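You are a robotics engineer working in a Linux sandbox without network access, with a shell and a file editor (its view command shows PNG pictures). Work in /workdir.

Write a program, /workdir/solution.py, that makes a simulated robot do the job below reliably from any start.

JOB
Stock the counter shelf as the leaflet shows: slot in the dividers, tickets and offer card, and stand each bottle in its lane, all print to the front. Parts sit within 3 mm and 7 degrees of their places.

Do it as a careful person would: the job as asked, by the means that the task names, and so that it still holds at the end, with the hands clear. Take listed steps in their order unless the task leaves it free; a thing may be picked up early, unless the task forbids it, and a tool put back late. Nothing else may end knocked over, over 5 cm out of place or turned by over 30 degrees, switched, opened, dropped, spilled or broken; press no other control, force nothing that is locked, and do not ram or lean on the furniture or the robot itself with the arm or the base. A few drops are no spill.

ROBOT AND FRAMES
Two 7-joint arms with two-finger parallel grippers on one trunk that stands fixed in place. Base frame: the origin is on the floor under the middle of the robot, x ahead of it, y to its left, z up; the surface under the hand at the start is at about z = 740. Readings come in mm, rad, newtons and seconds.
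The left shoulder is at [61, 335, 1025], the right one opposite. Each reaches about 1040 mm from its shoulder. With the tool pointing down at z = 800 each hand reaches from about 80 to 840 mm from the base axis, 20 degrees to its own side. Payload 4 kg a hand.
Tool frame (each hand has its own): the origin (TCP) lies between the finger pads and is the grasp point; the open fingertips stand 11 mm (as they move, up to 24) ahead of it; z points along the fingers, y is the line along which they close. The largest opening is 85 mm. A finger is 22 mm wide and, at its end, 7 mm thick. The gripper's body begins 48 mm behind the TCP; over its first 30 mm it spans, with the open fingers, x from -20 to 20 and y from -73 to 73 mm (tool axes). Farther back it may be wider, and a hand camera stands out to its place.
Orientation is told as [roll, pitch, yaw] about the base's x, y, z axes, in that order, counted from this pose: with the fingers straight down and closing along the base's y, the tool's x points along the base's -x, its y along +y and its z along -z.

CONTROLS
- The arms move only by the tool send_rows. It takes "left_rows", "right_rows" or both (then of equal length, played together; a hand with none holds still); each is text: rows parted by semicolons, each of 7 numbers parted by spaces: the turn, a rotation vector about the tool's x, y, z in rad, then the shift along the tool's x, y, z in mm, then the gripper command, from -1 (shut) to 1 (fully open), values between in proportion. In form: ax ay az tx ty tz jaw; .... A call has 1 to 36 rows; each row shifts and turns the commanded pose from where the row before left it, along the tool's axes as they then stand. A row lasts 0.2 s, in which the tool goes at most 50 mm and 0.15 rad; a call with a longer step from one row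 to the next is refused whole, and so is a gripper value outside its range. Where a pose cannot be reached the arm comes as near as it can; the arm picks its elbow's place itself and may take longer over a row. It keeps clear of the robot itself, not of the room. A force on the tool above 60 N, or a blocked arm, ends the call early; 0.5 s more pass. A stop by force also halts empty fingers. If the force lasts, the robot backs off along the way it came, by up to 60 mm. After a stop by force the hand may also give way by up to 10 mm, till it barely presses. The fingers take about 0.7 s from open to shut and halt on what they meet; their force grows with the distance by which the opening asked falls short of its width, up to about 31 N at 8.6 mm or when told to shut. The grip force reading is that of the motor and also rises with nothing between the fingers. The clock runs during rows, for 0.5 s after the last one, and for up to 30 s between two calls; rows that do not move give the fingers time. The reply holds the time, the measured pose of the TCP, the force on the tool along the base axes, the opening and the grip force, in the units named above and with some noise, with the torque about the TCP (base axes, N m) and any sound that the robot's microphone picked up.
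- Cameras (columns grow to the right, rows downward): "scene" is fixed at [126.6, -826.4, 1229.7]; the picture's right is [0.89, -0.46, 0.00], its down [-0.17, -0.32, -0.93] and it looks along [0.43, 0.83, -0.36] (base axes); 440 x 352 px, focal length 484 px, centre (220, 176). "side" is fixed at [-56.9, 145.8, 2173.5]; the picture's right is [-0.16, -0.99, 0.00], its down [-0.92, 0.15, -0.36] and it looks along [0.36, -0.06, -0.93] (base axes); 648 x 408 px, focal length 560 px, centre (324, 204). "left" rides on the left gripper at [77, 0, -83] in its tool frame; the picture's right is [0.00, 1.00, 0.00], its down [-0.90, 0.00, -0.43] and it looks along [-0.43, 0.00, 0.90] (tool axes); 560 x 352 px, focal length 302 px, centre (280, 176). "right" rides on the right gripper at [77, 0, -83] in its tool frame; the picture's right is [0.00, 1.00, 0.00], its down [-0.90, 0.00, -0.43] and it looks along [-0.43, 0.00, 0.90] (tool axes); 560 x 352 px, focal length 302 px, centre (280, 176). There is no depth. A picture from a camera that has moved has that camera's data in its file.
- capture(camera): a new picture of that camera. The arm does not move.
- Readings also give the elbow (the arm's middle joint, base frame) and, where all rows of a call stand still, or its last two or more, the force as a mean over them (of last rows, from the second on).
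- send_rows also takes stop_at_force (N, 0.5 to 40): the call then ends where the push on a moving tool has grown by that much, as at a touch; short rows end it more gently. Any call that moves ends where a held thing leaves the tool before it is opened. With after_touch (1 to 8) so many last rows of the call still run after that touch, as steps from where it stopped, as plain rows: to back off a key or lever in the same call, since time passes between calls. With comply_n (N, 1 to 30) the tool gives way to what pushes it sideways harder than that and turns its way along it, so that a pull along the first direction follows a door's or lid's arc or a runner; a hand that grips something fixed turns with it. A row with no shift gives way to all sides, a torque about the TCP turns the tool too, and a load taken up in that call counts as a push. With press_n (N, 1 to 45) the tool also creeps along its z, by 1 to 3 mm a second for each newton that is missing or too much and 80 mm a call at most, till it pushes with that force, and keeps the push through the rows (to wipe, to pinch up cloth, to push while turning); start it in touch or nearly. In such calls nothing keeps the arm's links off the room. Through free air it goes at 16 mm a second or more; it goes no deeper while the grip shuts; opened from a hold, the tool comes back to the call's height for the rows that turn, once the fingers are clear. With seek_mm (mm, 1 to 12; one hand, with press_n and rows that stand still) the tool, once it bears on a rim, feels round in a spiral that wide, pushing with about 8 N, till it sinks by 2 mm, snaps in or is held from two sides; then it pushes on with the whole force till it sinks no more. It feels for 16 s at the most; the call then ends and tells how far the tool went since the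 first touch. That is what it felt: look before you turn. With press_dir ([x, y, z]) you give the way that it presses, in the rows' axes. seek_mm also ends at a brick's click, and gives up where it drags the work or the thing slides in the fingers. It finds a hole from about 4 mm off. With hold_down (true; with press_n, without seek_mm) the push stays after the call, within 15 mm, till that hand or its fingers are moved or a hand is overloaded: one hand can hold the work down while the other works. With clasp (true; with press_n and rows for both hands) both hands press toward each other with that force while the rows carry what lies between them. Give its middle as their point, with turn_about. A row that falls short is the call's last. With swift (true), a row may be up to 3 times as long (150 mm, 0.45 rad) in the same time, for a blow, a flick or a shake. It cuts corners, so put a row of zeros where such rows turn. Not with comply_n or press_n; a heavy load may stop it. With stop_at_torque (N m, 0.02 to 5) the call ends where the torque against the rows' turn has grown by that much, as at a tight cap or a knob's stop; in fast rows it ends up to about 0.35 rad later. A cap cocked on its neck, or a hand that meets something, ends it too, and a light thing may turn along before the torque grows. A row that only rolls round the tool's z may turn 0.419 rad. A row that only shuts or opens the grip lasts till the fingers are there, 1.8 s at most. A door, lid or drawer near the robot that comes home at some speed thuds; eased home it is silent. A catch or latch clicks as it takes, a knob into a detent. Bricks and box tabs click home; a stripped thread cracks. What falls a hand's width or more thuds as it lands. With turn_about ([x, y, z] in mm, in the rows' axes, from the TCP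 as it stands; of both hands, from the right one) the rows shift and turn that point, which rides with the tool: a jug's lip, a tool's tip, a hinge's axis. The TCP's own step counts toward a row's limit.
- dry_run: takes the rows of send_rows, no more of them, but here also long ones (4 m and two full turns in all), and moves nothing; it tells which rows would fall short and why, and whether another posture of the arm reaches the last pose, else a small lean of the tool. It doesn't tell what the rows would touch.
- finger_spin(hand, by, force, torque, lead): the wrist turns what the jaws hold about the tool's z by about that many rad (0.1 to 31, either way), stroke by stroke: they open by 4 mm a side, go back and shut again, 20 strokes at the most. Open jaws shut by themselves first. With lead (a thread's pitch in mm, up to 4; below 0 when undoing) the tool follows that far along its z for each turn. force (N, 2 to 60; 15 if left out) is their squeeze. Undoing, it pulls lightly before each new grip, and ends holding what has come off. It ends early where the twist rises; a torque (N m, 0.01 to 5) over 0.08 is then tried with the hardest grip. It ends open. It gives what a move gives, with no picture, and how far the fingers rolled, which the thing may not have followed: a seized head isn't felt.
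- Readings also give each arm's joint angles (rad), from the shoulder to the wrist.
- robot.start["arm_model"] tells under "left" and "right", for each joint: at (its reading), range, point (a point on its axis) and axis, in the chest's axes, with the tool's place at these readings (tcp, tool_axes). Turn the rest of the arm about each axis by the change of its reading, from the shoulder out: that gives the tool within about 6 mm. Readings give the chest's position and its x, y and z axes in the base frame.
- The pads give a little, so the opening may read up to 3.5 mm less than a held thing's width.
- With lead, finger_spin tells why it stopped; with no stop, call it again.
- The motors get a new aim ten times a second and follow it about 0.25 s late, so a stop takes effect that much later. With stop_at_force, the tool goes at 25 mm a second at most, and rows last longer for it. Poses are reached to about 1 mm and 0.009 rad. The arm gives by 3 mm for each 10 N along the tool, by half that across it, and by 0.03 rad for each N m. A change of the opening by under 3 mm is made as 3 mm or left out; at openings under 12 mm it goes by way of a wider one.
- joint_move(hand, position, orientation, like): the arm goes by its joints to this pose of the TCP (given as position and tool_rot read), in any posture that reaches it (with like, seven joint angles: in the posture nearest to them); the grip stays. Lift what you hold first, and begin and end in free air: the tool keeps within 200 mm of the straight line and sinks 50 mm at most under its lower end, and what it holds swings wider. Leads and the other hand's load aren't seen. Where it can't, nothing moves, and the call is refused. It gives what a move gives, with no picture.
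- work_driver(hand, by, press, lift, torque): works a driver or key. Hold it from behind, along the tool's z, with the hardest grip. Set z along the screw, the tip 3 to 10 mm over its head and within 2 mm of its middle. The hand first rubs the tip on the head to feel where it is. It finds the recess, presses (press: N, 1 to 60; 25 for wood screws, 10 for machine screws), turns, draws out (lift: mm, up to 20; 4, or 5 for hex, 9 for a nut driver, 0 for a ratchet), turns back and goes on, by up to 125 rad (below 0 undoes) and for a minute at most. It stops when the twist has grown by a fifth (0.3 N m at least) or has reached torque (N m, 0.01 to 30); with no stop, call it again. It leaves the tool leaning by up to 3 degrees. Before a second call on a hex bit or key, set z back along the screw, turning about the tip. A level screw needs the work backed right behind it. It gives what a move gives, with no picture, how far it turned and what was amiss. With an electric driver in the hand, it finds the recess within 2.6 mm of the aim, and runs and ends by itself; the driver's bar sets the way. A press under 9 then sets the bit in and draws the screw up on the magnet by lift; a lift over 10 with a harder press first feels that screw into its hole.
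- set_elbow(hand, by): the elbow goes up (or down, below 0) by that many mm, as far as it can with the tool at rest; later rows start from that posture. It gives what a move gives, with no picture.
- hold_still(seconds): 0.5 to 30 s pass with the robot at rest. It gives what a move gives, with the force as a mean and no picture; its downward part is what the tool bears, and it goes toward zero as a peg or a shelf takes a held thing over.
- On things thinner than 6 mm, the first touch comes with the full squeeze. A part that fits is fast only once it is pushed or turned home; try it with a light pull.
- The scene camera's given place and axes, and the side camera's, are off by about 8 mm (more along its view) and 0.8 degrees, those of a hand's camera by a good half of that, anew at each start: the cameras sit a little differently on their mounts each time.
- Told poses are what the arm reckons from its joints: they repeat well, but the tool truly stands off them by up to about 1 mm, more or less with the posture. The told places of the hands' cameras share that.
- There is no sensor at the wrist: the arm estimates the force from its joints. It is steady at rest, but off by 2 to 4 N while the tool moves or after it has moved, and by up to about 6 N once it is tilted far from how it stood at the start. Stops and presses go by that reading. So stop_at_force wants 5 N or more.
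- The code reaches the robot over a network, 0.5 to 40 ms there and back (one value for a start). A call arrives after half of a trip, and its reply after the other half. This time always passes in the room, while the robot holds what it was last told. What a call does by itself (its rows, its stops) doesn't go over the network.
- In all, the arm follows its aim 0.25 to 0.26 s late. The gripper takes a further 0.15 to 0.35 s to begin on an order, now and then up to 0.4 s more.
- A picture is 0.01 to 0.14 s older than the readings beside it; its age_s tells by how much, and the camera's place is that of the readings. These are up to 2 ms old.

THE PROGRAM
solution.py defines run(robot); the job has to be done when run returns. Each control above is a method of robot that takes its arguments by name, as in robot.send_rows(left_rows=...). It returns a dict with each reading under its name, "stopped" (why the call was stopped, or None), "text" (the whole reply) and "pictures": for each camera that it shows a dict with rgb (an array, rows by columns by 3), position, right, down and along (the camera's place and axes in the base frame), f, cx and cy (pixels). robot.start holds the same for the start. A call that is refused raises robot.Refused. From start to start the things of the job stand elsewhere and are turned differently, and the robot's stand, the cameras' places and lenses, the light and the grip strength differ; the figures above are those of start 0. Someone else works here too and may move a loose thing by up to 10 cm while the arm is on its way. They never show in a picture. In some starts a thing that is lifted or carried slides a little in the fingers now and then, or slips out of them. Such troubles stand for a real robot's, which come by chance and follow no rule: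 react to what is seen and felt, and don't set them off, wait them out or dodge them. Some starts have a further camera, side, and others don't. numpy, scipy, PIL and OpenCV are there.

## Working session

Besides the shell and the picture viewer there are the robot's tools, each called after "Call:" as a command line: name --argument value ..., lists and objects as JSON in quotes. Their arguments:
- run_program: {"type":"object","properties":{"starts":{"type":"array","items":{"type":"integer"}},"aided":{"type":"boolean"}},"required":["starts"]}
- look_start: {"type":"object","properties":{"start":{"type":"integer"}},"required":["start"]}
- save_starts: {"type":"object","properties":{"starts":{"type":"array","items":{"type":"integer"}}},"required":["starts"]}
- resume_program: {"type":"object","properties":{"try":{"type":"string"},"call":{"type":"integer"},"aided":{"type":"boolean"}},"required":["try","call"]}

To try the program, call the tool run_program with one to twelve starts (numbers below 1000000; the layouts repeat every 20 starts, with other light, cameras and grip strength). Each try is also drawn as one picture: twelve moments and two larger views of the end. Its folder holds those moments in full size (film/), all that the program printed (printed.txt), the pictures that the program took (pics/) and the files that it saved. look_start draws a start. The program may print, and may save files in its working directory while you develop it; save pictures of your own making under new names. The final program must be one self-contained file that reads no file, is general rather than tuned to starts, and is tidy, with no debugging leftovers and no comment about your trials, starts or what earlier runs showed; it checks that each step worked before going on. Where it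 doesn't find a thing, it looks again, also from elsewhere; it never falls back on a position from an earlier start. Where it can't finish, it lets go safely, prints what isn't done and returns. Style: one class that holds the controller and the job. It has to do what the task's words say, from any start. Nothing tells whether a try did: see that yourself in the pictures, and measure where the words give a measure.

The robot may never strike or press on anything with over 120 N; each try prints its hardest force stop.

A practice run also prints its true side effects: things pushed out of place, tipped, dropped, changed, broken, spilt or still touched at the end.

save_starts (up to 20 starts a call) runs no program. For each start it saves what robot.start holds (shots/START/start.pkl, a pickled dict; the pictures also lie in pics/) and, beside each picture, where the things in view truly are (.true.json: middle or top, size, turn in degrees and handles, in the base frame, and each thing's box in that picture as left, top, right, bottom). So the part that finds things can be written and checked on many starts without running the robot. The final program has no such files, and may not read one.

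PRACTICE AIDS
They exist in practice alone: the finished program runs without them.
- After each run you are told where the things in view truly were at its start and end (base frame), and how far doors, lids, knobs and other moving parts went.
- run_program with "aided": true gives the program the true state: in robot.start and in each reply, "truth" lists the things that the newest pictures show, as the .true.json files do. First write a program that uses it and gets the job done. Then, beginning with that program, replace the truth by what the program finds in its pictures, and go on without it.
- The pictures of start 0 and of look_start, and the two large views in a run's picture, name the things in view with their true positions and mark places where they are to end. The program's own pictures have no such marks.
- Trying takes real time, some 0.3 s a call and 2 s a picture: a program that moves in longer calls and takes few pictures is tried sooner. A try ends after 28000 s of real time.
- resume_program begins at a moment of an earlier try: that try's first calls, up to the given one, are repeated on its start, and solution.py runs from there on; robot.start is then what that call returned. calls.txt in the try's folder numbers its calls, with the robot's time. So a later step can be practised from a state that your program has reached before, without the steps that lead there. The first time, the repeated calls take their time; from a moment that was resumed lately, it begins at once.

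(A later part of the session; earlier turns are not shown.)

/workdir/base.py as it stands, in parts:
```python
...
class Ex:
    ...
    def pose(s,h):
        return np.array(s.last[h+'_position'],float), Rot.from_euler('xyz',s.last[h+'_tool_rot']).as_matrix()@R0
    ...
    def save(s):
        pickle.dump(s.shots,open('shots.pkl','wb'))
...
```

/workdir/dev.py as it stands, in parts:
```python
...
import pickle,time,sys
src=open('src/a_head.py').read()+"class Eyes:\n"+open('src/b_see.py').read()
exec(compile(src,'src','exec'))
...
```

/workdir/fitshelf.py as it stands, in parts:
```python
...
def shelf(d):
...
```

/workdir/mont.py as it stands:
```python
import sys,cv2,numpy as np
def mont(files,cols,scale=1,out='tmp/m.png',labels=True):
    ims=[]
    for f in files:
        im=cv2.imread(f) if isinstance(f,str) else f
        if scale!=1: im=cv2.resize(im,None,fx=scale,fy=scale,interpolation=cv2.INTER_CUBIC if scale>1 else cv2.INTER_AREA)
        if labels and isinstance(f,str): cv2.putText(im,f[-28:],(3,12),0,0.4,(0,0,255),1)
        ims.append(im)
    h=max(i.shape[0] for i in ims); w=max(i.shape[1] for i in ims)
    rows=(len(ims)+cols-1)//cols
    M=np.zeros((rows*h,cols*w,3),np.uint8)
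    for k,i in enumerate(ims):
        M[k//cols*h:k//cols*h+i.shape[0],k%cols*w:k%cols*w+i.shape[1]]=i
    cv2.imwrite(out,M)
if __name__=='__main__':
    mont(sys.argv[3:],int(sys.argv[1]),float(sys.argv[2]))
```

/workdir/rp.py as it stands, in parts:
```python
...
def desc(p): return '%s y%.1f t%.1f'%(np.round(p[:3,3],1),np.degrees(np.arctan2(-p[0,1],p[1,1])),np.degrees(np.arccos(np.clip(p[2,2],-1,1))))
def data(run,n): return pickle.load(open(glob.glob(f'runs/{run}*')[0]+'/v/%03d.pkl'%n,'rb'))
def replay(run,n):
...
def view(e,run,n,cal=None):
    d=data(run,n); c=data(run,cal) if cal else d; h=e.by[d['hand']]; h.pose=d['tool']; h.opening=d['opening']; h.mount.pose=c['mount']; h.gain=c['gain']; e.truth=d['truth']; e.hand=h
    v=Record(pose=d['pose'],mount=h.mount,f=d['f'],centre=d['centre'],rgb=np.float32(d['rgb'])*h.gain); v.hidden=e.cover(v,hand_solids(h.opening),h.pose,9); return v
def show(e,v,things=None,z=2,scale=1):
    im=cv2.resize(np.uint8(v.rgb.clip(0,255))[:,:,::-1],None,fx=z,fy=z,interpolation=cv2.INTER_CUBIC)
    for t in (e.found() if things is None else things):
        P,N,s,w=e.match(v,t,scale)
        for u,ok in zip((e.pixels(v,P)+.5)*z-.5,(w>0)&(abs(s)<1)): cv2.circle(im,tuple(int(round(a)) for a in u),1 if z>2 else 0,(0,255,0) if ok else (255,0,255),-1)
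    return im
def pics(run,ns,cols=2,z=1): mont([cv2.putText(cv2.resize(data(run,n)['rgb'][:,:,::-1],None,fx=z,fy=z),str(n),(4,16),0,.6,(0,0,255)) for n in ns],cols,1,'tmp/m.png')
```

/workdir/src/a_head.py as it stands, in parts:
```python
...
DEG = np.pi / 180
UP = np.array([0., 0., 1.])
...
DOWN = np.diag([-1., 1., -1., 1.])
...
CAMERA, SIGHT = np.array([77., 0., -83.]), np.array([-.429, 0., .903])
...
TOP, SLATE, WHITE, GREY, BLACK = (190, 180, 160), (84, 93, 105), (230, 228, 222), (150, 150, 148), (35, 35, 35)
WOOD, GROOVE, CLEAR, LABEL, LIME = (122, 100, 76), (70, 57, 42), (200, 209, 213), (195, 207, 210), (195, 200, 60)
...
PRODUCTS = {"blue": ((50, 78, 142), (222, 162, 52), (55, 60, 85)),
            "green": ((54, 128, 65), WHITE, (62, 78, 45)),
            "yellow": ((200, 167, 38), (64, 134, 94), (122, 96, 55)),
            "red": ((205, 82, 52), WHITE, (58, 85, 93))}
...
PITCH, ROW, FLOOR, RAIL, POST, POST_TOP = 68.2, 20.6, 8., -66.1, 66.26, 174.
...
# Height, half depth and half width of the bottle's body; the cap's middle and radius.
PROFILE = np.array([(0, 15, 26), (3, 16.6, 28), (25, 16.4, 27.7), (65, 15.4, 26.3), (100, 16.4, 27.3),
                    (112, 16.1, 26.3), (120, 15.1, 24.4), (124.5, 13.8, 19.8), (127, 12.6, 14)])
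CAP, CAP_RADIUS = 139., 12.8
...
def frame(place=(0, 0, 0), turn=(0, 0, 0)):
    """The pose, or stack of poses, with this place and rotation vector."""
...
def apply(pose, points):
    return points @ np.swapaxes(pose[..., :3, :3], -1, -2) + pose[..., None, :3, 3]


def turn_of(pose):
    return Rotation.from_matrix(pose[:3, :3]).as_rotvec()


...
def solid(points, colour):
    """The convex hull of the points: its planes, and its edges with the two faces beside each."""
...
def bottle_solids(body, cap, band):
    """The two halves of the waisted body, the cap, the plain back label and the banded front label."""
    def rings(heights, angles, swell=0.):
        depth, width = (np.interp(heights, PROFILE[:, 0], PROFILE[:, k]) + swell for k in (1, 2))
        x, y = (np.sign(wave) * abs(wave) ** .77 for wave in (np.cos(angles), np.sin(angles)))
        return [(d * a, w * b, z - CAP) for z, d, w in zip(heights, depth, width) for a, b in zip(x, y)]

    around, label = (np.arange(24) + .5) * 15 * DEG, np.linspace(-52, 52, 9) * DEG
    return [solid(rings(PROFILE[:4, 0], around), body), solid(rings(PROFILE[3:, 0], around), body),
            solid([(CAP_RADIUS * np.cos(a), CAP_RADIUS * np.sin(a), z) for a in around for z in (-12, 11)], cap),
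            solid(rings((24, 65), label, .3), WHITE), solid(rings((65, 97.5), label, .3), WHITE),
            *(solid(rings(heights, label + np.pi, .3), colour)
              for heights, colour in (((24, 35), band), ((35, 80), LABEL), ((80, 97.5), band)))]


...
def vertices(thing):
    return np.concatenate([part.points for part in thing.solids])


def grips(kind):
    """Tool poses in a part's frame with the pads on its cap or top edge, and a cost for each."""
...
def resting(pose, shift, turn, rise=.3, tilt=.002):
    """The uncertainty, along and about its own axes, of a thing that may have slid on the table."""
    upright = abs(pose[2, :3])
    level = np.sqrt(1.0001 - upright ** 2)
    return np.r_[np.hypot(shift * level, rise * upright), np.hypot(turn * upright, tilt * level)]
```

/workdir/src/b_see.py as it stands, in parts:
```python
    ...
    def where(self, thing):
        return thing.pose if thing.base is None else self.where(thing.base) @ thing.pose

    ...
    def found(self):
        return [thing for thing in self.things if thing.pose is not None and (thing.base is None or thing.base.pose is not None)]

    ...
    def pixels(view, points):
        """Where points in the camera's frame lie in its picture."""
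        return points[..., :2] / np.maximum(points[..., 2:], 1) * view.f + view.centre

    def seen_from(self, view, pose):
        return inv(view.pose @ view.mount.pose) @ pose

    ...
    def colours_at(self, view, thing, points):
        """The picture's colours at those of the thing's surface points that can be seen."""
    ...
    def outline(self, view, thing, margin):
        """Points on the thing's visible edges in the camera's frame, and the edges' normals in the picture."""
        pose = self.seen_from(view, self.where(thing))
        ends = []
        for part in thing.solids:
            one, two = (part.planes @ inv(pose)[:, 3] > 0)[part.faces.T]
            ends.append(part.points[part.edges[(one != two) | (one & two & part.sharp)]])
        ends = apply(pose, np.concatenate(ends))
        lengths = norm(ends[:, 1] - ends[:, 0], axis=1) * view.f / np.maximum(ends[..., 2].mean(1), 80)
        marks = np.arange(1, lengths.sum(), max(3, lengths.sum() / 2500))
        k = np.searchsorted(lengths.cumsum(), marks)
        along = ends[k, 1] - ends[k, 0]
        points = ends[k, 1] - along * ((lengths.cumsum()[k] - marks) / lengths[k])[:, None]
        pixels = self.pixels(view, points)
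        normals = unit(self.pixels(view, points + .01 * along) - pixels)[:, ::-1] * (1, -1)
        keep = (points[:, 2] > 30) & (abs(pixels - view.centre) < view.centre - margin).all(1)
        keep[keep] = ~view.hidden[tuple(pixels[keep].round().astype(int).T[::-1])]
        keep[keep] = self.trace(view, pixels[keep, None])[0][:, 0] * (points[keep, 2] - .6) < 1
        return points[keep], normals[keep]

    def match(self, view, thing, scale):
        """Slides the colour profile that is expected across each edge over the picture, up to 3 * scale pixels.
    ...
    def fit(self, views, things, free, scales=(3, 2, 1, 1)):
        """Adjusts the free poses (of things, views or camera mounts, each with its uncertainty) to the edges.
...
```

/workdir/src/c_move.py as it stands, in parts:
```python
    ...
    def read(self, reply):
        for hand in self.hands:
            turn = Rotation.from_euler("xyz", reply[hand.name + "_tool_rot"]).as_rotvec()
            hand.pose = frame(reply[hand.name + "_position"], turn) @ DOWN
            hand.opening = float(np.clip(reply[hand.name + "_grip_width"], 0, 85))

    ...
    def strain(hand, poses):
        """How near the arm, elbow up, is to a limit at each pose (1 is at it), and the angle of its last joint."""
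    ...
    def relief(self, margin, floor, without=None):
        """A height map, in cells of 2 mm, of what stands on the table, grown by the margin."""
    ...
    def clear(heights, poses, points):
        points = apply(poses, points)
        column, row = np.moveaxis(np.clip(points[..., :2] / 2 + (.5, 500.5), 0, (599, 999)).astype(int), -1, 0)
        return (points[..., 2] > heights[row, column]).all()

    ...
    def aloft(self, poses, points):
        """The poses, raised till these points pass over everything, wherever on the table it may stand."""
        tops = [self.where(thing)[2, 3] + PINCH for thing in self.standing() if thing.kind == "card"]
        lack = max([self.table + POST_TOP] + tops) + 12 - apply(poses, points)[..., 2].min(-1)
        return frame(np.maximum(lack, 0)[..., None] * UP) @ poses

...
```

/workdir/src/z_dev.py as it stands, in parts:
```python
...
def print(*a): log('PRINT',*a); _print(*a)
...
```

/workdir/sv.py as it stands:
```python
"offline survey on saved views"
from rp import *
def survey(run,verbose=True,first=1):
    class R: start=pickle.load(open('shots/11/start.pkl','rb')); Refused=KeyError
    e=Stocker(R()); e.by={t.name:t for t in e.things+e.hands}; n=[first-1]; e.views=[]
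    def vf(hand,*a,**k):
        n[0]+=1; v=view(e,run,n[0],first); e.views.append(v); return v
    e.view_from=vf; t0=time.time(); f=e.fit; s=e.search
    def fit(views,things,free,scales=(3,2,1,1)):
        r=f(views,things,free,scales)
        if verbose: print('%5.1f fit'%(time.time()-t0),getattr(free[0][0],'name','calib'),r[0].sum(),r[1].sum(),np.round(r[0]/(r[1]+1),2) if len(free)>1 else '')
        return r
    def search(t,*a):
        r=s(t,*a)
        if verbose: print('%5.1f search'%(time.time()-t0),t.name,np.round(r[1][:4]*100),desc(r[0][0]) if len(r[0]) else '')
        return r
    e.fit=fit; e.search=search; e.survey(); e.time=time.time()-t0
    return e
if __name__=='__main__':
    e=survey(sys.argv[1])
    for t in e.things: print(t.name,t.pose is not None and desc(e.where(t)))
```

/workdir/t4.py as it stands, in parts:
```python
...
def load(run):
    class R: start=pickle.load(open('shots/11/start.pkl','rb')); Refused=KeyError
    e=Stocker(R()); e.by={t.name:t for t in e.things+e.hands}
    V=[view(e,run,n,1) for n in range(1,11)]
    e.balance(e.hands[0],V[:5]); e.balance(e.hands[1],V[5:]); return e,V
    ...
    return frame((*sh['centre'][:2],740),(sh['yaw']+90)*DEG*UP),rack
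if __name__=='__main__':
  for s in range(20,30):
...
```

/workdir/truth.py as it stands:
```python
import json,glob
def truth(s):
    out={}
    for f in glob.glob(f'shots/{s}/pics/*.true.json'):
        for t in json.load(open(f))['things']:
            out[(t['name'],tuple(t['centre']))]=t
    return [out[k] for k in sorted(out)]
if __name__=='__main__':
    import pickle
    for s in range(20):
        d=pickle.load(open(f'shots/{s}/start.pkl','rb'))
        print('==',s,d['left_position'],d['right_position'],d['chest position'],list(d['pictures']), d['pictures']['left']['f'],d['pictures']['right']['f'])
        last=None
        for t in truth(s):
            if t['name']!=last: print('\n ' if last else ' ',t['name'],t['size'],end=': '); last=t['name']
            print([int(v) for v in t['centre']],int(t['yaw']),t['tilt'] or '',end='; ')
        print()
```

```bash
cd /workdir && cat > t7.py <<'E'
from rp import *
ims=[]
for a in sys.argv[1:]:
    run,n,name=a.split(':'); n=int(n)
    e,v=replay(run,n); t=[t for t in e.things if name in t.name and t.pose is not None]
    t=min(t,key=lambda t:norm(e.where(t)[:3,3]-e.hand.pose[:3,3]))
    im=show(e,v,[t],3); c=(e.pixels(v,apply(e.seen_from(v,e.where(t)),np.array([[0,0,-40. if t.kind=='bottle' else -10]])))[0]*3).astype(int)
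    x=int(np.clip(c[0]-280,0,im.shape[1]-560)); y=int(np.clip(c[1]-300,0,im.shape[0]-600))
    ims.append(cv2.putText(im[y:y+600,x:x+560].copy(),a,(4,16),0,.5,(0,0,255)))
mont(ims,3,1,'tmp/m.png')
E
grep -n "look#.*" runs/010_start20/log.txt | tail -12 | cut -c1-90; python t7.py 010_start11:55:yellow\ b 010_start11:56:yellow\ b 010_start11:57:yellow\ b 010_start11:62:yellow\ b 010_start11:52:green\ b 010_start11:29:blue\ t
```

```text
251: 535 c284  look#49 right [ 541.3 -106.4  969.1] y-19.1 t12.9 w 25.5 q567 [1.  1.4 1.6]
256: 545 c291  look#50 right [ 540.9 -105.5  948.8] y-19.1 t12.4 w 39.5 q567 [1.  1.3 1.6]
261: 558 c295  look#51 right [ 462.5 -334.3  949.7] y97.0 t12.1 w 39.5 q567 [ 0.3  1.  -1.
266: 568 c299  look#52 right [ 463.  -342.   949.8] y-84.3 t11.5 w 39.5 q567 [0.4 1.1 1.4]
268: 570 c302  look#53 right [ 394.1 -271.8 1018.3] y-45.0 t0.3 w 39.5 q567 [0.4 1.3 1.7] 
269: 576 c305  look#54 right [ 529.2 -271.2 1018.7] y-134.8 t0.0 w 39.5 q567 [0.4 1.4 0.4]
277: 580 c308  look#55 right [ 462.8 -340.8  949.2] y-84.0 t12.1 w 39.5 q567 [0.4 1.1 1.4]
279: 582 c311  look#56 right [ 415.3 -255.9 1017.9] y-60.5 t0.3 w 39.5 q567 [0.4 1.3 1.5] 
280: 588 c314  look#57 right [ 554.  -312.6 1018.1] y-164.6 t0.5 w 39.5 q567 [ 0.3  1.4 -0
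288: 593 c317  look#58 right [ 463.7 -341.2  948.9] y-84.0 t11.7 w 39.5 q567 [0.4 1.1 1.4]
290: 596 c320  look#59 right [ 395.6 -271.1 1018.6] y-44.9 t0.3 w 39.5 q567 [0.4 1.3 1.7] 
291: 601 c323  look#60 right [ 529.1 -271.2 1018.5] y-135.3 t0.3 w 39.5 q567 [0.4 1.4 0.3]
```

View /workdir/tmp/m.png

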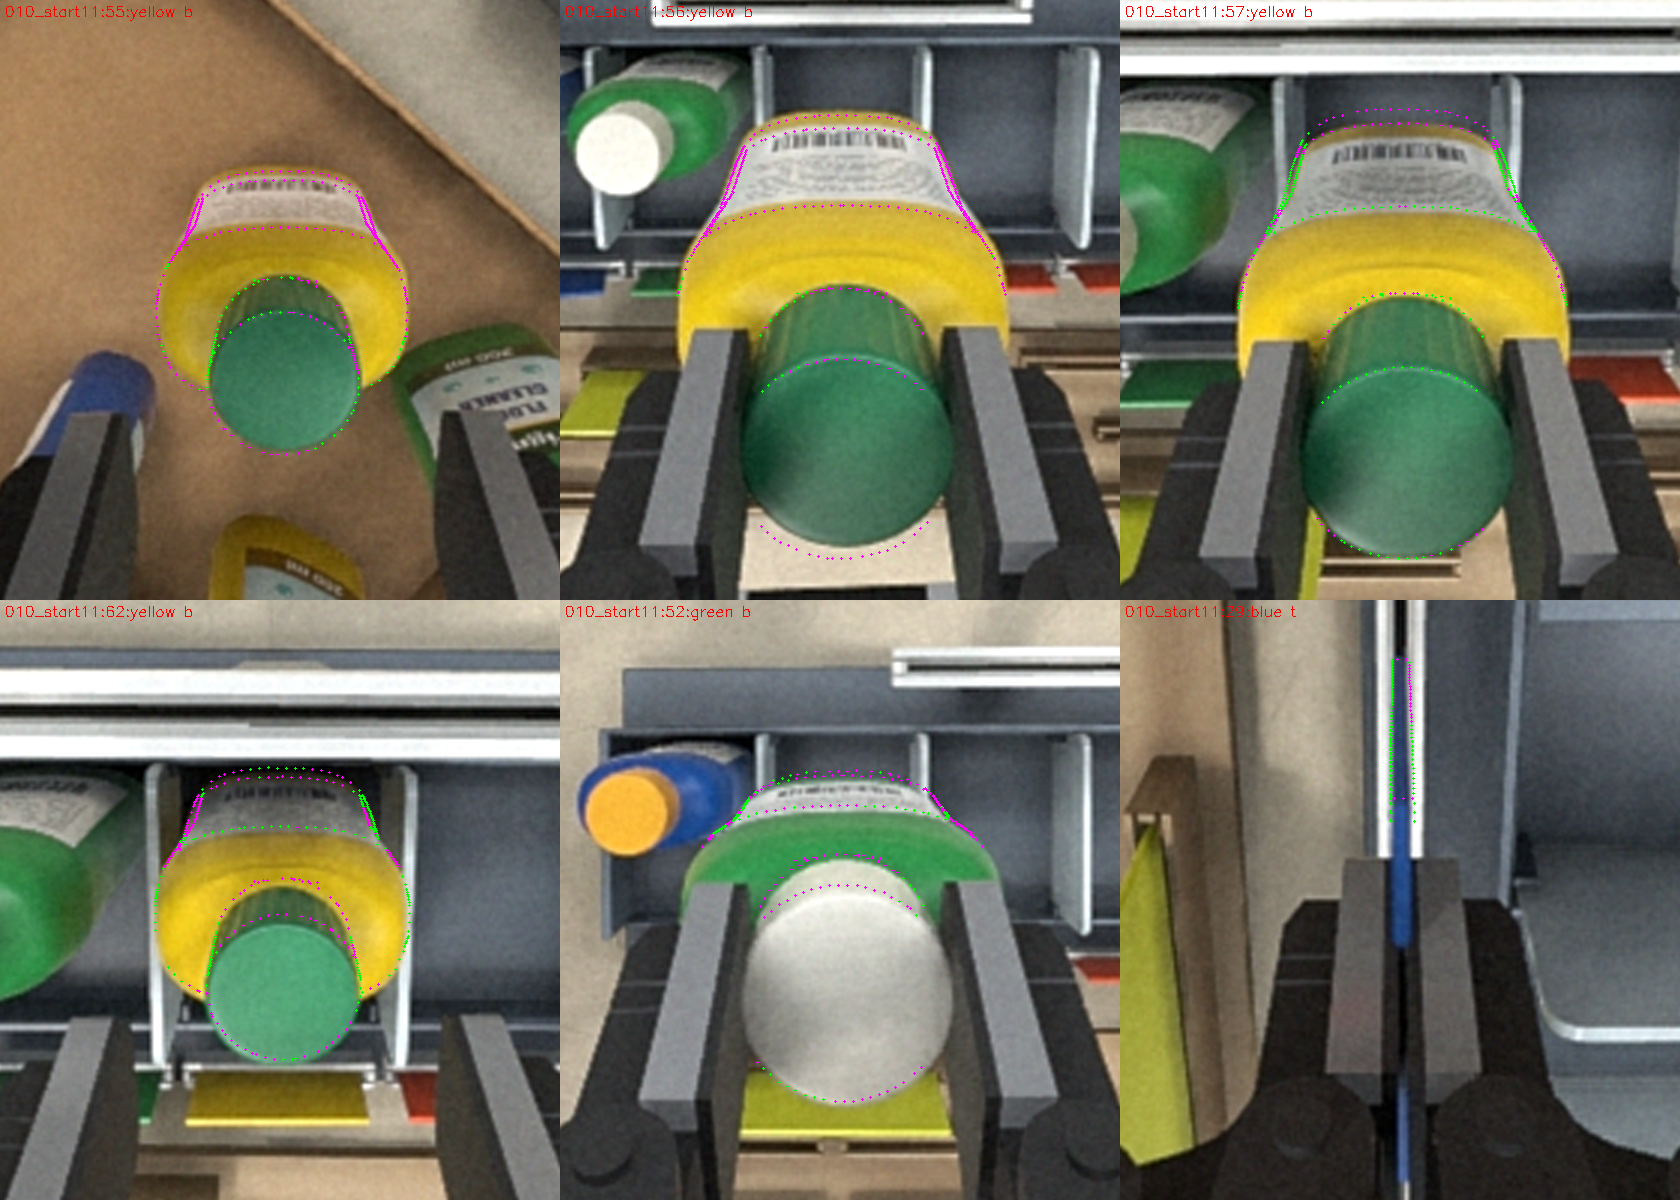

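```bash
cd /workdir && python - <<'E'
def sub(path,a,b,count=1):
    s=open(path).read(); assert a in s,(path,a); open(path,'w').write(s.replace(a,b,count))
sub('src/b_see.py','''        lengths = norm(ends[:, 1] - ends[:, 0], axis=1) * view.f / np.maximum(ends[..., 2].mean(1), 80)
''','''        lengths = norm(np.diff(ends[..., :2] / np.maximum(ends[..., 2:], 80), axis=1)[:, 0], axis=1) * view.f
''')
E
cat > fitbottle.py <<'E'
"shape refinement of the bottle model on saved views"
from rp import *
import rp
from scipy.spatial import cKDTree
H=PROFILE[:,0].copy()
names=['d%d'%h for h in H]+['w%d'%h for h in H]+['exp','capr','cap0','cap1','ang','lab0','lab1','b0','b1','angb']
x0=np.r_[PROFILE[:,1],PROFILE[:,2],.77,12.8,-12,11,52,24,97.5,35,80,52]
sig=np.r_[np.full(18,.7),.05,.2,1,1,4,2,2,2,2,4]
def pts(x):
    D,W=x[:9],x[9:18]; ex,cr,c0,c1,ang,l0,l1,b0,b1,angb=x[18:]
    def rings(hs,an,sw=0.):
        d,w=np.interp(hs,H,D)+sw,np.interp(hs,H,W)+sw
        a,b=(np.sign(v)*abs(v)**ex for v in (np.cos(an),np.sin(an)))
        return np.array([(dd*aa,ww*bb,z-CAP) for z,dd,ww in zip(hs,d,w) for aa,bb in zip(a,b)])
    ar=(np.arange(24)+.5)*15*DEG; lb=np.linspace(-ang,ang,9)*DEG; lbb=np.linspace(-angb,angb,9)*DEG
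    return [rings(H[:4],ar),rings(H[3:],ar),np.array([(cr*np.cos(a),cr*np.sin(a),z) for a in ar for z in (c0,c1)]),rings((l0,65),lbb,.3),rings((65,l1),lbb,.3)]+[rings(h,lb+np.pi,.3) for h in ((l0,b0),(b0,b1),(b1,l1))]
def model(x,c):
    body,cap,band=PRODUCTS[c]; return [solid(p,k) for p,k in zip(pts(x),(body,body,cap,WHITE,WHITE,band,LABEL,band))]
if __name__=='__main__':
  inst=[]
  for run in sys.argv[1:]:
    N=len(glob.glob(f'runs/{run}/v/*.pkl'))
    for n in range(11,N+1):
        d=data(run,n); near=None
        e,v=None,None
        for name,kind,col,pose,base in d['things']:
            if kind=='bottle' and pose is not None and n>40: near=1
        if not near: continue
        e,v=replay(run,n)
        for t in e.found():
            if t.kind=='bottle' and norm(e.where(t)[:3,3]-e.hand.pose[:3,3])<230 and len(e.outline(v,t,6)[0])>120: inst.append((e,v,t))
  print(len(inst)); x=x0.copy()
  for it in range(5):
    M={c:model(x,c) for c in PRODUCTS}; P=pts(x); V=np.concatenate(P)
    J=np.stack([(np.concatenate(pts(x+1e-3*np.eye(len(x))[k]))-V)/1e-3 for k in range(len(x))],-1)
    off=np.cumsum([0]+[len(p) for p in P]); E=np.concatenate([s.edges+o for s,o in zip(M['red'],off)])
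    f=np.linspace(0,1,60)[:,None,None]; S=(V[E[:,0]]*(1-f)+V[E[:,1]]*f).reshape(-1,3); tree=cKDTree(S)
    A=np.diag(sig**-2.); b=-(x-x0)/sig**2; tot=np.zeros(2)
    for e,v,t in inst:
        for o in e.things:
            if o.kind=='bottle': o.solids=M[o.colour]
        held=t.base in e.hands if False else any(t.base is h for h in e.hands)
        spread=np.array([1.5,.5,2,.01,.03,.1]) if held else resting(e.where(t),2,.1,.6,.004)
        m,n=e.fit([v],[t],[(t,spread)],(2,1)); tot+=m[0],n[0]
        if m[0]<.4*n[0]: continue
        p,nr,sh,w=e.match(v,t,1); back=inv(e.seen_from(v,e.where(t))); q=apply(back,p)
        pull=np.c_[nr,-(nr*p[:,:2]).sum(1)/p[:,2]]*v.f/p[:,2:]@back[:3,:3].T
        k=tree.query(q)[1]; ff=f.ravel()[k//len(E)][:,None,None]; ee=E[k%len(E)]
        Js=np.einsum('ni,nik->nk',pull,J[ee[:,0]]*(1-ff)+J[ee[:,1]]*ff); Jp=np.c_[pull,np.cross(q,pull)]
        w=w/(1+(sh/1.2)**2)*.2; App=Jp.T*w@Jp+np.diag(spread**-2.); Asp=Js.T*w@Jp
        A+=Js.T*w@Js-Asp@np.linalg.solve(App,Asp.T); b+=Js.T@(w*sh)-Asp@np.linalg.solve(App,Jp.T@(w*sh))
    x=x+np.linalg.solve(A,b); print(it,tot,tot[0]/tot[1])
  print(' '.join('%s %.2f(%+.1f)'%(n,a,a-c) for n,a,c in zip(names,x,x0))); np.save('tmp/xb.npy',x)
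E
time python fitbottle.py 010_start11 010_start23 010_start20
```

```text
181
0 [26856. 36708.] 0.7316116377901275
1 [27663. 36075.] 0.7668191268191268
2 [27817. 36012.] 0.7724369654559591
3 [27803. 35961.] 0.773143127276772
4 [27915. 35914.] 0.7772734866625829
d0 14.75(-0.3) d3 16.39(-0.2) d25 16.34(-0.1) d65 15.61(+0.2) d100 16.69(+0.3) d112 15.77(-0.3) d120 15.33(+0.2) d124 14.86(+1.1) d127 12.57(-0.0) w0 25.95(-0.0) w3 27.77(-0.2) w25 27.72(+0.0) w65 26.35(+0.1) w100 27.34(+0.0) w112 25.89(-0.4) w120 23.83(-0.6) w124 18.85(-1.0) w127 13.99(-0.0) exp 0.73(-0.0) capr 12.77(-0.0) cap0 -11.06(+0.9) cap1 11.27(+0.3) ang 52.21(+0.2) lab0 24.50(+0.5) lab1 97.86(+0.4) b0 35.37(+0.4) b1 80.35(+0.4) angb 54.22(+2.2)
real	0m58.669s
user	0m58.218s
sys	0m0.620s
```

```bash
cd /workdir && cat > t7.py <<'E'
from rp import *
import fitbottle as fb
ims=[]
for a in sys.argv[1:]:
    run,n,name=a.split(':'); n=int(n)
    e,v=replay(run,n); t=[t for t in e.things if name in t.name and t.pose is not None]
    t=min(t,key=lambda t:norm(e.where(t)[:3,3]-e.hand.pose[:3,3]))
    if t.kind=='bottle':
        t.solids=fb.model(np.load('tmp/xb.npy'),t.colour); b=t.pose
        held=t.base is e.hand
        if held: print(desc(inv(t.pose)@DOWN))
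        m=e.fit([v],[t],[(t,np.array([1.5, 1.5, 3, .03, .03, .1]) if held else resting(e.where(t),3,.1,.7,.003))]); print(a,m,(inv(b)@t.pose)[:3,3],np.degrees(turn_of(inv(b)@t.pose)))
    im=show(e,v,[t],3); c=(e.pixels(v,apply(e.seen_from(v,e.where(t)),np.array([[0,0,-40. if t.kind=='bottle' else -10]])))[0]*3).astype(int)
    x=int(np.clip(c[0]-280,0,im.shape[1]-560)); y=int(np.clip(c[1]-250,0,im.shape[0]-600))
    ims.append(cv2.putText(im[y:y+600,x:x+560].copy(),a,(4,16),0,.5,(0,0,255)))
mont(ims,3,1,'tmp/m.png')
E
python t7.py 010_start11:55:yellow\ b 010_start11:56:yellow\ b 010_start11:62:yellow\ b 010_start20:51:green\ b 010_start20:55:green\ b 010_start20:49:blue\ b
```

```text
010_start11:55:yellow b (array([158.]), array([205])) [ 1.22 -0.45  0.6 ] [-0.04 -0.27 -1.1 ]
[-3.4  0.  16.8] y180.0 t12.0
010_start11:56:yellow b (array([165.]), array([201])) [ 0.42 -0.52 -1.76] [ 0.46 -0.43  0.18]
010_start11:62:yellow b (array([151.]), array([208])) [-1.15  0.26  0.64] [ 0.01 -0.25  0.43]
010_start20:51:green b (array([201.]), array([270])) [-0.37  0.34  0.12] [ 0.08  0.03 -0.92]
010_start20:55:green b (array([114.]), array([271])) [-0.5   0.13  0.21] [ -0.     0.08 -10.13]
[ 2.7 -0.4 15.5] y165.8 t12.4
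010_start20:49:blue b (array([226.]), array([257])) [-0.78 -0.23 -1.48] [-0.03  0.05  3.36]
```

View /workdir/tmp/m.png

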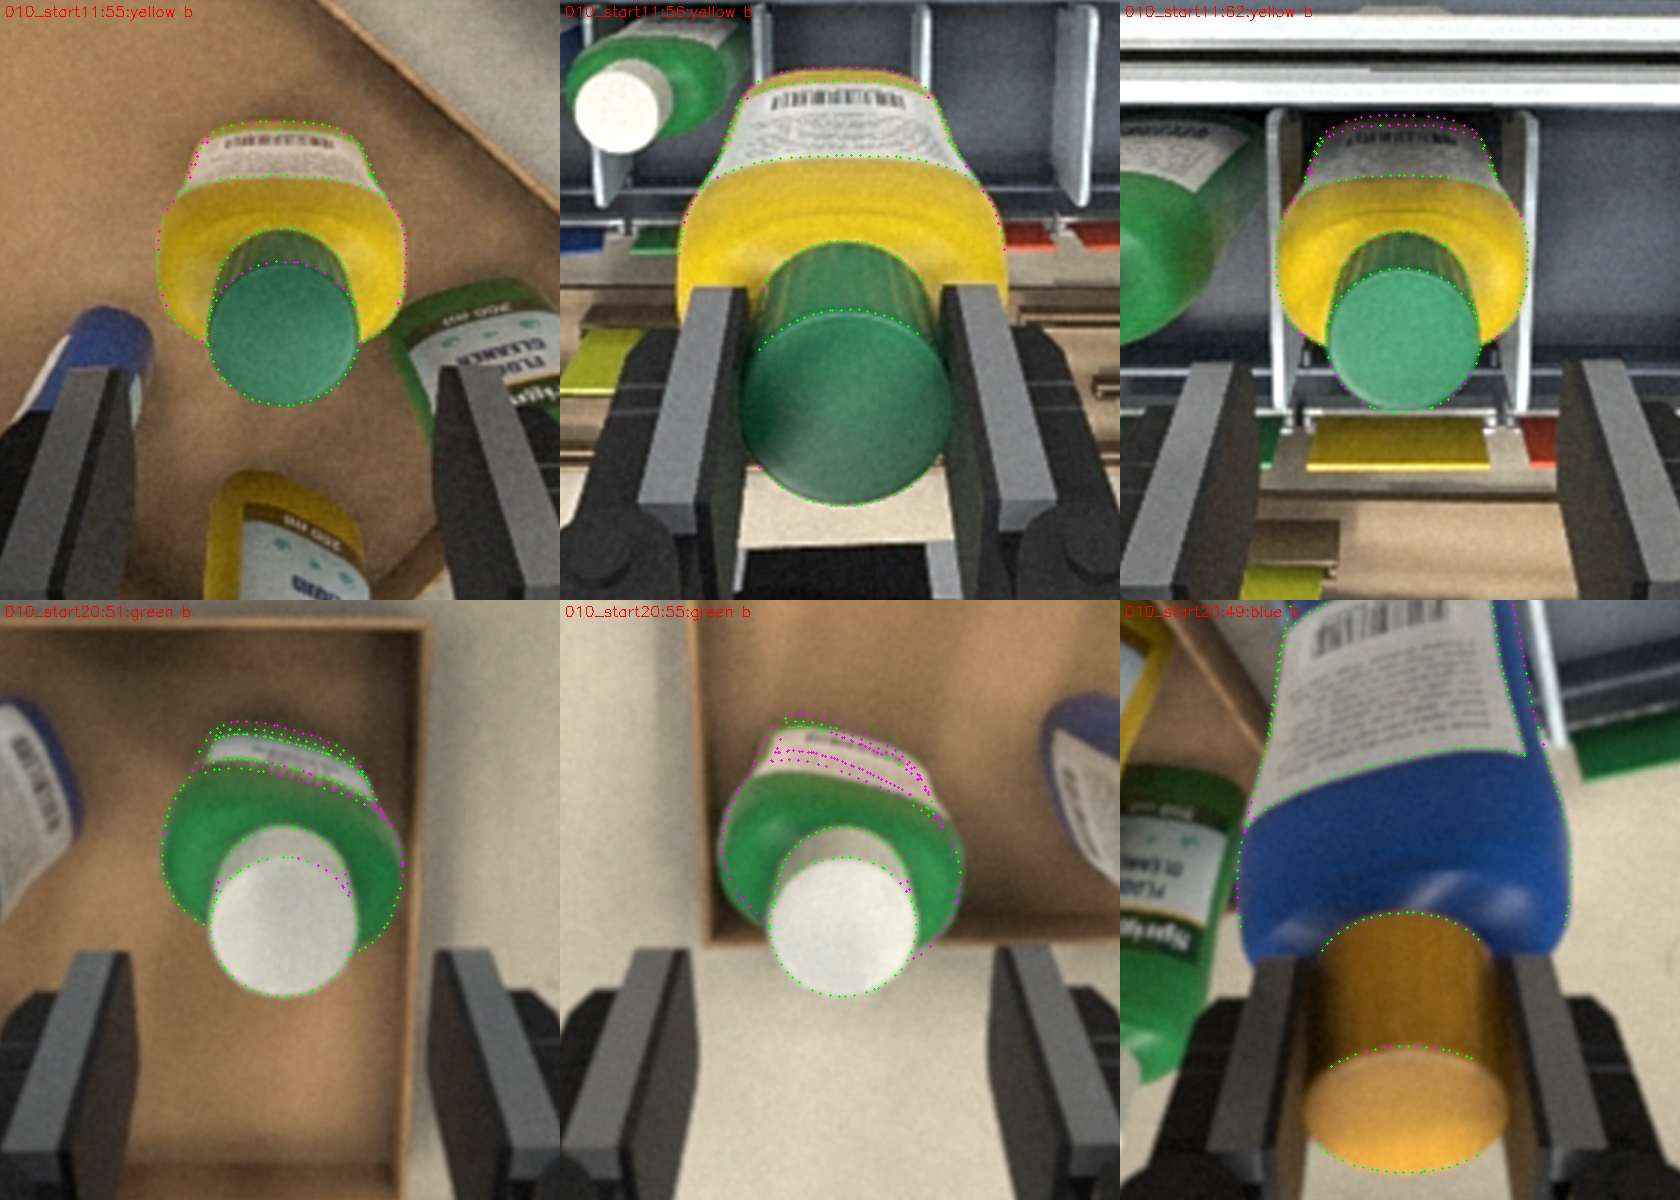

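```bash
cd /workdir && python - <<'E'
def sub(path,a,b,count=1):
    s=open(path).read(); assert a in s,(path,a); open(path,'w').write(s.replace(a,b,count))
p='src/a_head.py'
sub(p,'''PROFILE = np.array([(0, 15, 26), (3, 16.6, 28), (25, 16.4, 27.7), (65, 15.4, 26.3), (100, 16.4, 27.3),
                    (112, 16.1, 26.3), (120, 15.1, 24.4), (124.5, 13.8, 19.8), (127, 12.6, 14)])''','''PROFILE = np.array([(0, 14.8, 26), (3, 16.4, 27.8), (25, 16.3, 27.7), (65, 15.6, 26.3), (100, 16.7, 27.3),
                    (112, 15.8, 25.9), (120, 15.3, 23.8), (124.5, 14.6, 19), (128, 12.6, 13.5)])''')
sub(p,'** .77','** .73')
sub(p,'np.linspace(-52, 52, 9)','np.linspace(-53, 53, 9)')
sub(p,'for z in (-12, 11)]','for z in (-11, 11.2)]')
sub(p,'rings((24, 65), label, .3), WHITE), solid(rings((65, 97.5)','rings((24.5, 65), label, .3), WHITE), solid(rings((65, 97.9)')
sub(p,'(((24, 35), band), ((35, 80), LABEL), ((80, 97.5), band))','(((24.5, 35.4), band), ((35.4, 80.4), LABEL), ((80.4, 97.9), band))')
E
cat > t8.py <<'E'
from rp import *
from truth import truth
from sv import survey
rows=[]
def label(e,v,t):
    out=[]
    for side in (-1,1):
        band, middle = (e.colours_at(v, t, [(side * (depth - y * y / 150), y, z - CAP) for y in range(-12, 13, 3) for z in heights]) for depth, heights in ((16.8, (84, 88, 92)), (16.3, (52, 58, 64, 70))))
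        if min(len(band), len(middle)) > 8:
            eye = inv(e.seen_from(v, e.where(t)))[:3, 3] + (0, 0, CAP - 80)
            out.append((side,side*eye[0]/norm(eye),norm(eye),np.percentile(band.sum(1), 35) / np.percentile(middle.sum(1), 65),len(band),len(middle)))
    return out
def tr(e,t,T):
    p=e.where(t); c=apply(p,np.array([[0,0,75-CAP]]))[0]; x=min(T,key=lambda x:norm(c-x['centre']))
    if norm(c-x['centre'])>15: return None
    return c-x['centre'],(np.degrees(np.arctan2(-p[0,1],p[1,1]))-x['yaw']-90+180)%360-180
L=[]
for run in sys.argv[2:]:
    s=int(run.split('start')[1])
    if run.startswith('009'):
        e=survey(run,False); T=truth(s%20)
        for t in e.found():
            if t.kind=='bottle':
                r=tr(e,t,T) if t.colour!='red' else (0,0 if t.pose[2,0]<0 else 180)
                if r is None: continue
                if abs(r[1])>90: t.pose=t.pose@frame(turn=np.pi*UP)
                for v in e.views: L+=[(s,t.colour,*x) for x in label(e,v,t)]
        continue
    for n in range(40,len(glob.glob(f'runs/{run}/v/*.pkl'))+1):
        e,v=replay(run,n)
        for t in e.found():
            if t.kind=='bottle' and norm(e.where(t)[:3,3]-e.hand.pose[:3,3])<90:
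                r=tr(e,t,e.truth)
                if r is None: continue
                if abs(r[1])>90: t.pose=t.pose@frame(turn=np.pi*UP)
                held=t.base is e.hand
                m=e.fit([v],[t],[(t,np.array([1.5, 1.5, 3, .03, .03, .1]) if held else resting(e.where(t),3,.1,.7,.003))]); r=tr(e,t,e.truth)
                rows.append((held,m[0][0]/m[1][0],*r[0],r[1],np.degrees(np.arccos(e.where(t)[2,2]))))
                L+=[(s,t.colour,*x) for x in label(e,v,t)]
pickle.dump((rows,L),open(sys.argv[1],'wb'))
E
export OMP_NUM_THREADS=1 OPENBLAS_NUM_THREADS=1; python t8.py tmp/a.pkl 010_start11 010_start20 010_start23 009_start2{0,3} & python t8.py tmp/b.pkl 009_start2{1,4,5,7}; wait; python - <<'E'
import pickle,numpy as np
np.set_printoptions(precision=2,suppress=True)
R,L=pickle.load(open('tmp/a.pkl','rb')); L+=pickle.load(open('tmp/b.pkl','rb'))[1]; R=np.array(R)
for h in (0,1): r=R[R[:,0]==h,1:]; print('held',h,len(r),'mean',r.mean(0),'sd',r.std(0),'max',abs(r).max(0),'min ratio',r[:,0].min())
A=np.array([l[2:] for l in L])
for lo,hi in ((-1,.1),(.1,.2),(.2,.3),(.3,.4),(.4,.5),(.5,.7),(.7,1)):
    for side in (-1,1):
        r=A[(A[:,0]==side)&(A[:,1]>lo)&(A[:,1]<=hi),3]
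        if len(r): print(lo,hi,'front' if side<0 else 'back',len(r),np.percentile(r,(0,5,25,50,75,95,100)))
print([(l[0],l[1],l[2],round(l[3],2),int(l[4]),round(l[5],2),l[6],l[7]) for l in L if l[3]>.25 and (l[5]-.65)*l[2]<0])
E
```

```text
held 0 25 mean [0.74 0.35 0.67 0.32 0.01 0.31] sd [0.1  0.71 0.73 0.43 0.73 0.11] max [0.96 1.73 2.44 1.17 1.65 0.63] min ratio 0.5913461538461539
held 1 24 mean [ 0.79  0.8   0.22  1.14 -0.36  0.66] sd [0.08 0.63 0.73 1.57 0.48 0.4 ] max [0.93 1.93 1.43 5.   1.67 1.68] min ratio 0.6243386243386243
-1 0.1 front 1 [0.61 0.61 0.61 0.61 0.61 0.61 0.61]
-1 0.1 back 7 [0.6  0.63 0.79 0.94 1.02 1.23 1.3 ]
0.1 0.2 front 8 [0.61 0.62 0.7  0.74 0.76 0.9  0.97]
0.1 0.2 back 17 [0.92 0.92 0.93 0.98 1.03 1.12 1.24]
0.2 0.3 front 6 [0.58 0.58 0.6  0.67 0.72 0.76 0.77]
0.2 0.3 back 33 [0.81 0.88 0.92 0.95 1.11 1.19 1.22]
0.3 0.4 front 3 [0.38 0.39 0.45 0.52 0.61 0.67 0.69]
0.3 0.4 back 10 [0.88 0.89 0.91 0.92 0.93 0.95 0.96]
0.4 0.5 front 9 [0.3  0.31 0.38 0.53 0.59 0.66 0.67]
0.4 0.5 back 8 [0.81 0.81 0.86 0.91 0.93 0.96 0.97]
0.5 0.7 front 32 [0.2  0.28 0.32 0.36 0.45 0.57 0.6 ]
0.5 0.7 back 19 [0.7  0.76 0.87 0.91 0.95 0.98 1.01]
0.7 1 front 74 [0.27 0.29 0.33 0.39 0.44 0.61 1.  ]
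0.7 1 back 8 [0.81 0.81 0.82 0.87 0.91 1.09 1.16]
[(20, 'yellow', -1, np.float64(0.46), 368, np.float32(0.67), 27, 36), (24, 'red', -1, np.float64(0.76), 470, np.float32(0.72), 27, 36), (24, 'red', -1, np.float64(0.84), 430, np.float32(0.72), 27, 36), (25, 'red', -1, np.float64(0.8), 482, np.float32(1.0), 9, 23), (27, 'yellow', -1, np.float64(0.37), 338, np.float32(0.69), 27, 36)]
```

```bash
cd /workdir && cat > t9.py <<'E'
from rp import *
e,v=replay('010_start11',68)
goal=e.shelf.pose@frame((ROW,-PITCH,FLOOR+CAP))
for part in [t for t in e.found() if t.kind=='bottle' and t.colour=='red']:
    source=e.where(part); print(part.name,desc(source),source[:3,2])
    poses,costs=grips('bottle'); ends=np.array([source,goal])
    st=np.concatenate([ends,e.aloft(ends,vertices(part))])[:,None]@poses
    f1=(abs(st[:2,:,2,1])<.13).all(0); f2=st[1,:,2,:3]@SIGHT<-.75; f3=((st[:2,:,2,3]>e.table+80)|(st[:2,:,2,2]<-.8)).all(0)
    low,high=e.relief(2,0,part),e.relief(8,40,part); pts=e.body(40)
    for k in np.flatnonzero(f1&f3):
        print('  ',desc(poses[k]@DOWN),f2[k],[e.strain(h,st[:,k])[0] for h in e.hands],[e.clear(low,x@poses[k],pts) for x in ends],[e.clear(high,x@poses[k],pts[pts[:,2]<-40]) for x in ends])
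E
python t9.py
```

```text
red bottle 4 [556.9 293.8 760.8] y-85.5 t90.3 [ 0.08 -1.   -0.  ]
   [-13.6   0.   13.6] y-0.0 t55.0 False [array([0.7 , 0.03, 0.54, 0.  ]), array([0.66, 0.34, 0.8 , 0.  ])] [np.False_, np.True_] [np.False_, np.True_]
   [-15.    0.   10.9] y-0.0 t65.0 False [array([0.64, 0.16, 0.48, 0.06]), array([0.83, 0.46, 1.01, 0.11])] [np.True_, np.True_] [np.True_, np.True_]
   [-13.6   0.   13.6] y180.0 t55.0 True [array([0.01, 0.59, 0.18, 0.21]), array([0.66, 0.74, 0.8 , 0.21])] [np.False_, np.True_] [np.False_, np.True_]
   [-15.    0.   10.9] y180.0 t65.0 True [array([0.  , 0.74, 0.12, 0.38]), array([0.83, 0.91, 1.01, 0.45])] [np.True_, np.True_] [np.False_, np.True_]
red bottle 8 [475.8 287.3 761.1] y-85.7 t90.1 [ 0.08 -1.   -0.  ]
   [-13.6   0.   13.6] y-0.0 t55.0 False [array([0.84, 0.03, 0.65, 0.  ]), array([0.36, 0.34, 0.44, 0.  ])] [np.False_, np.True_] [np.False_, np.True_]
   [-15.    0.   10.9] y-0.0 t65.0 False [array([0.78, 0.16, 0.58, 0.06]), array([0.48, 0.46, 0.68, 0.11])] [np.True_, np.True_] [np.False_, np.True_]
   [-13.6   0.   13.6] y180.0 t55.0 True [array([0.  , 0.59, 0.01, 0.21]), array([0.36, 0.74, 0.44, 0.21])] [np.False_, np.True_] [np.False_, np.True_]
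   [-15.    0.   10.9] y180.0 t65.0 True [array([0.  , 0.74, 0.  , 0.38]), array([0.48, 0.91, 0.68, 0.45])] [np.False_, np.True_] [np.False_, np.True_]
red bottle 9 [384.3 409.2 760.5] y94.4 t90.1 [-0.08  1.   -0.  ]
   [-13.6   0.   13.6] y-0.0 t55.0 False [array([0.63, 0.03, 0.45, 0.  ]), array([2.47, 0.34, 2.57, 0.  ])] [np.True_, np.True_] [np.True_, np.True_]
   [-15.    0.   10.9] y-0.0 t65.0 False [array([0.49, 0.16, 0.33, 0.06]), array([2.21, 0.46, 2.34, 0.11])] [np.True_, np.True_] [np.True_, np.True_]
   [-13.6   0.   13.6] y180.0 t55.0 True [array([0.  , 0.59, 0.  , 0.21]), array([2.47, 0.74, 2.57, 0.21])] [np.True_, np.True_] [np.False_, np.True_]
   [-15.    0.   10.9] y180.0 t65.0 True [array([0.22, 0.74, 0.  , 0.38]), array([2.21, 0.91, 2.34, 0.45])] [np.True_, np.True_] [np.True_, np.True_]
```

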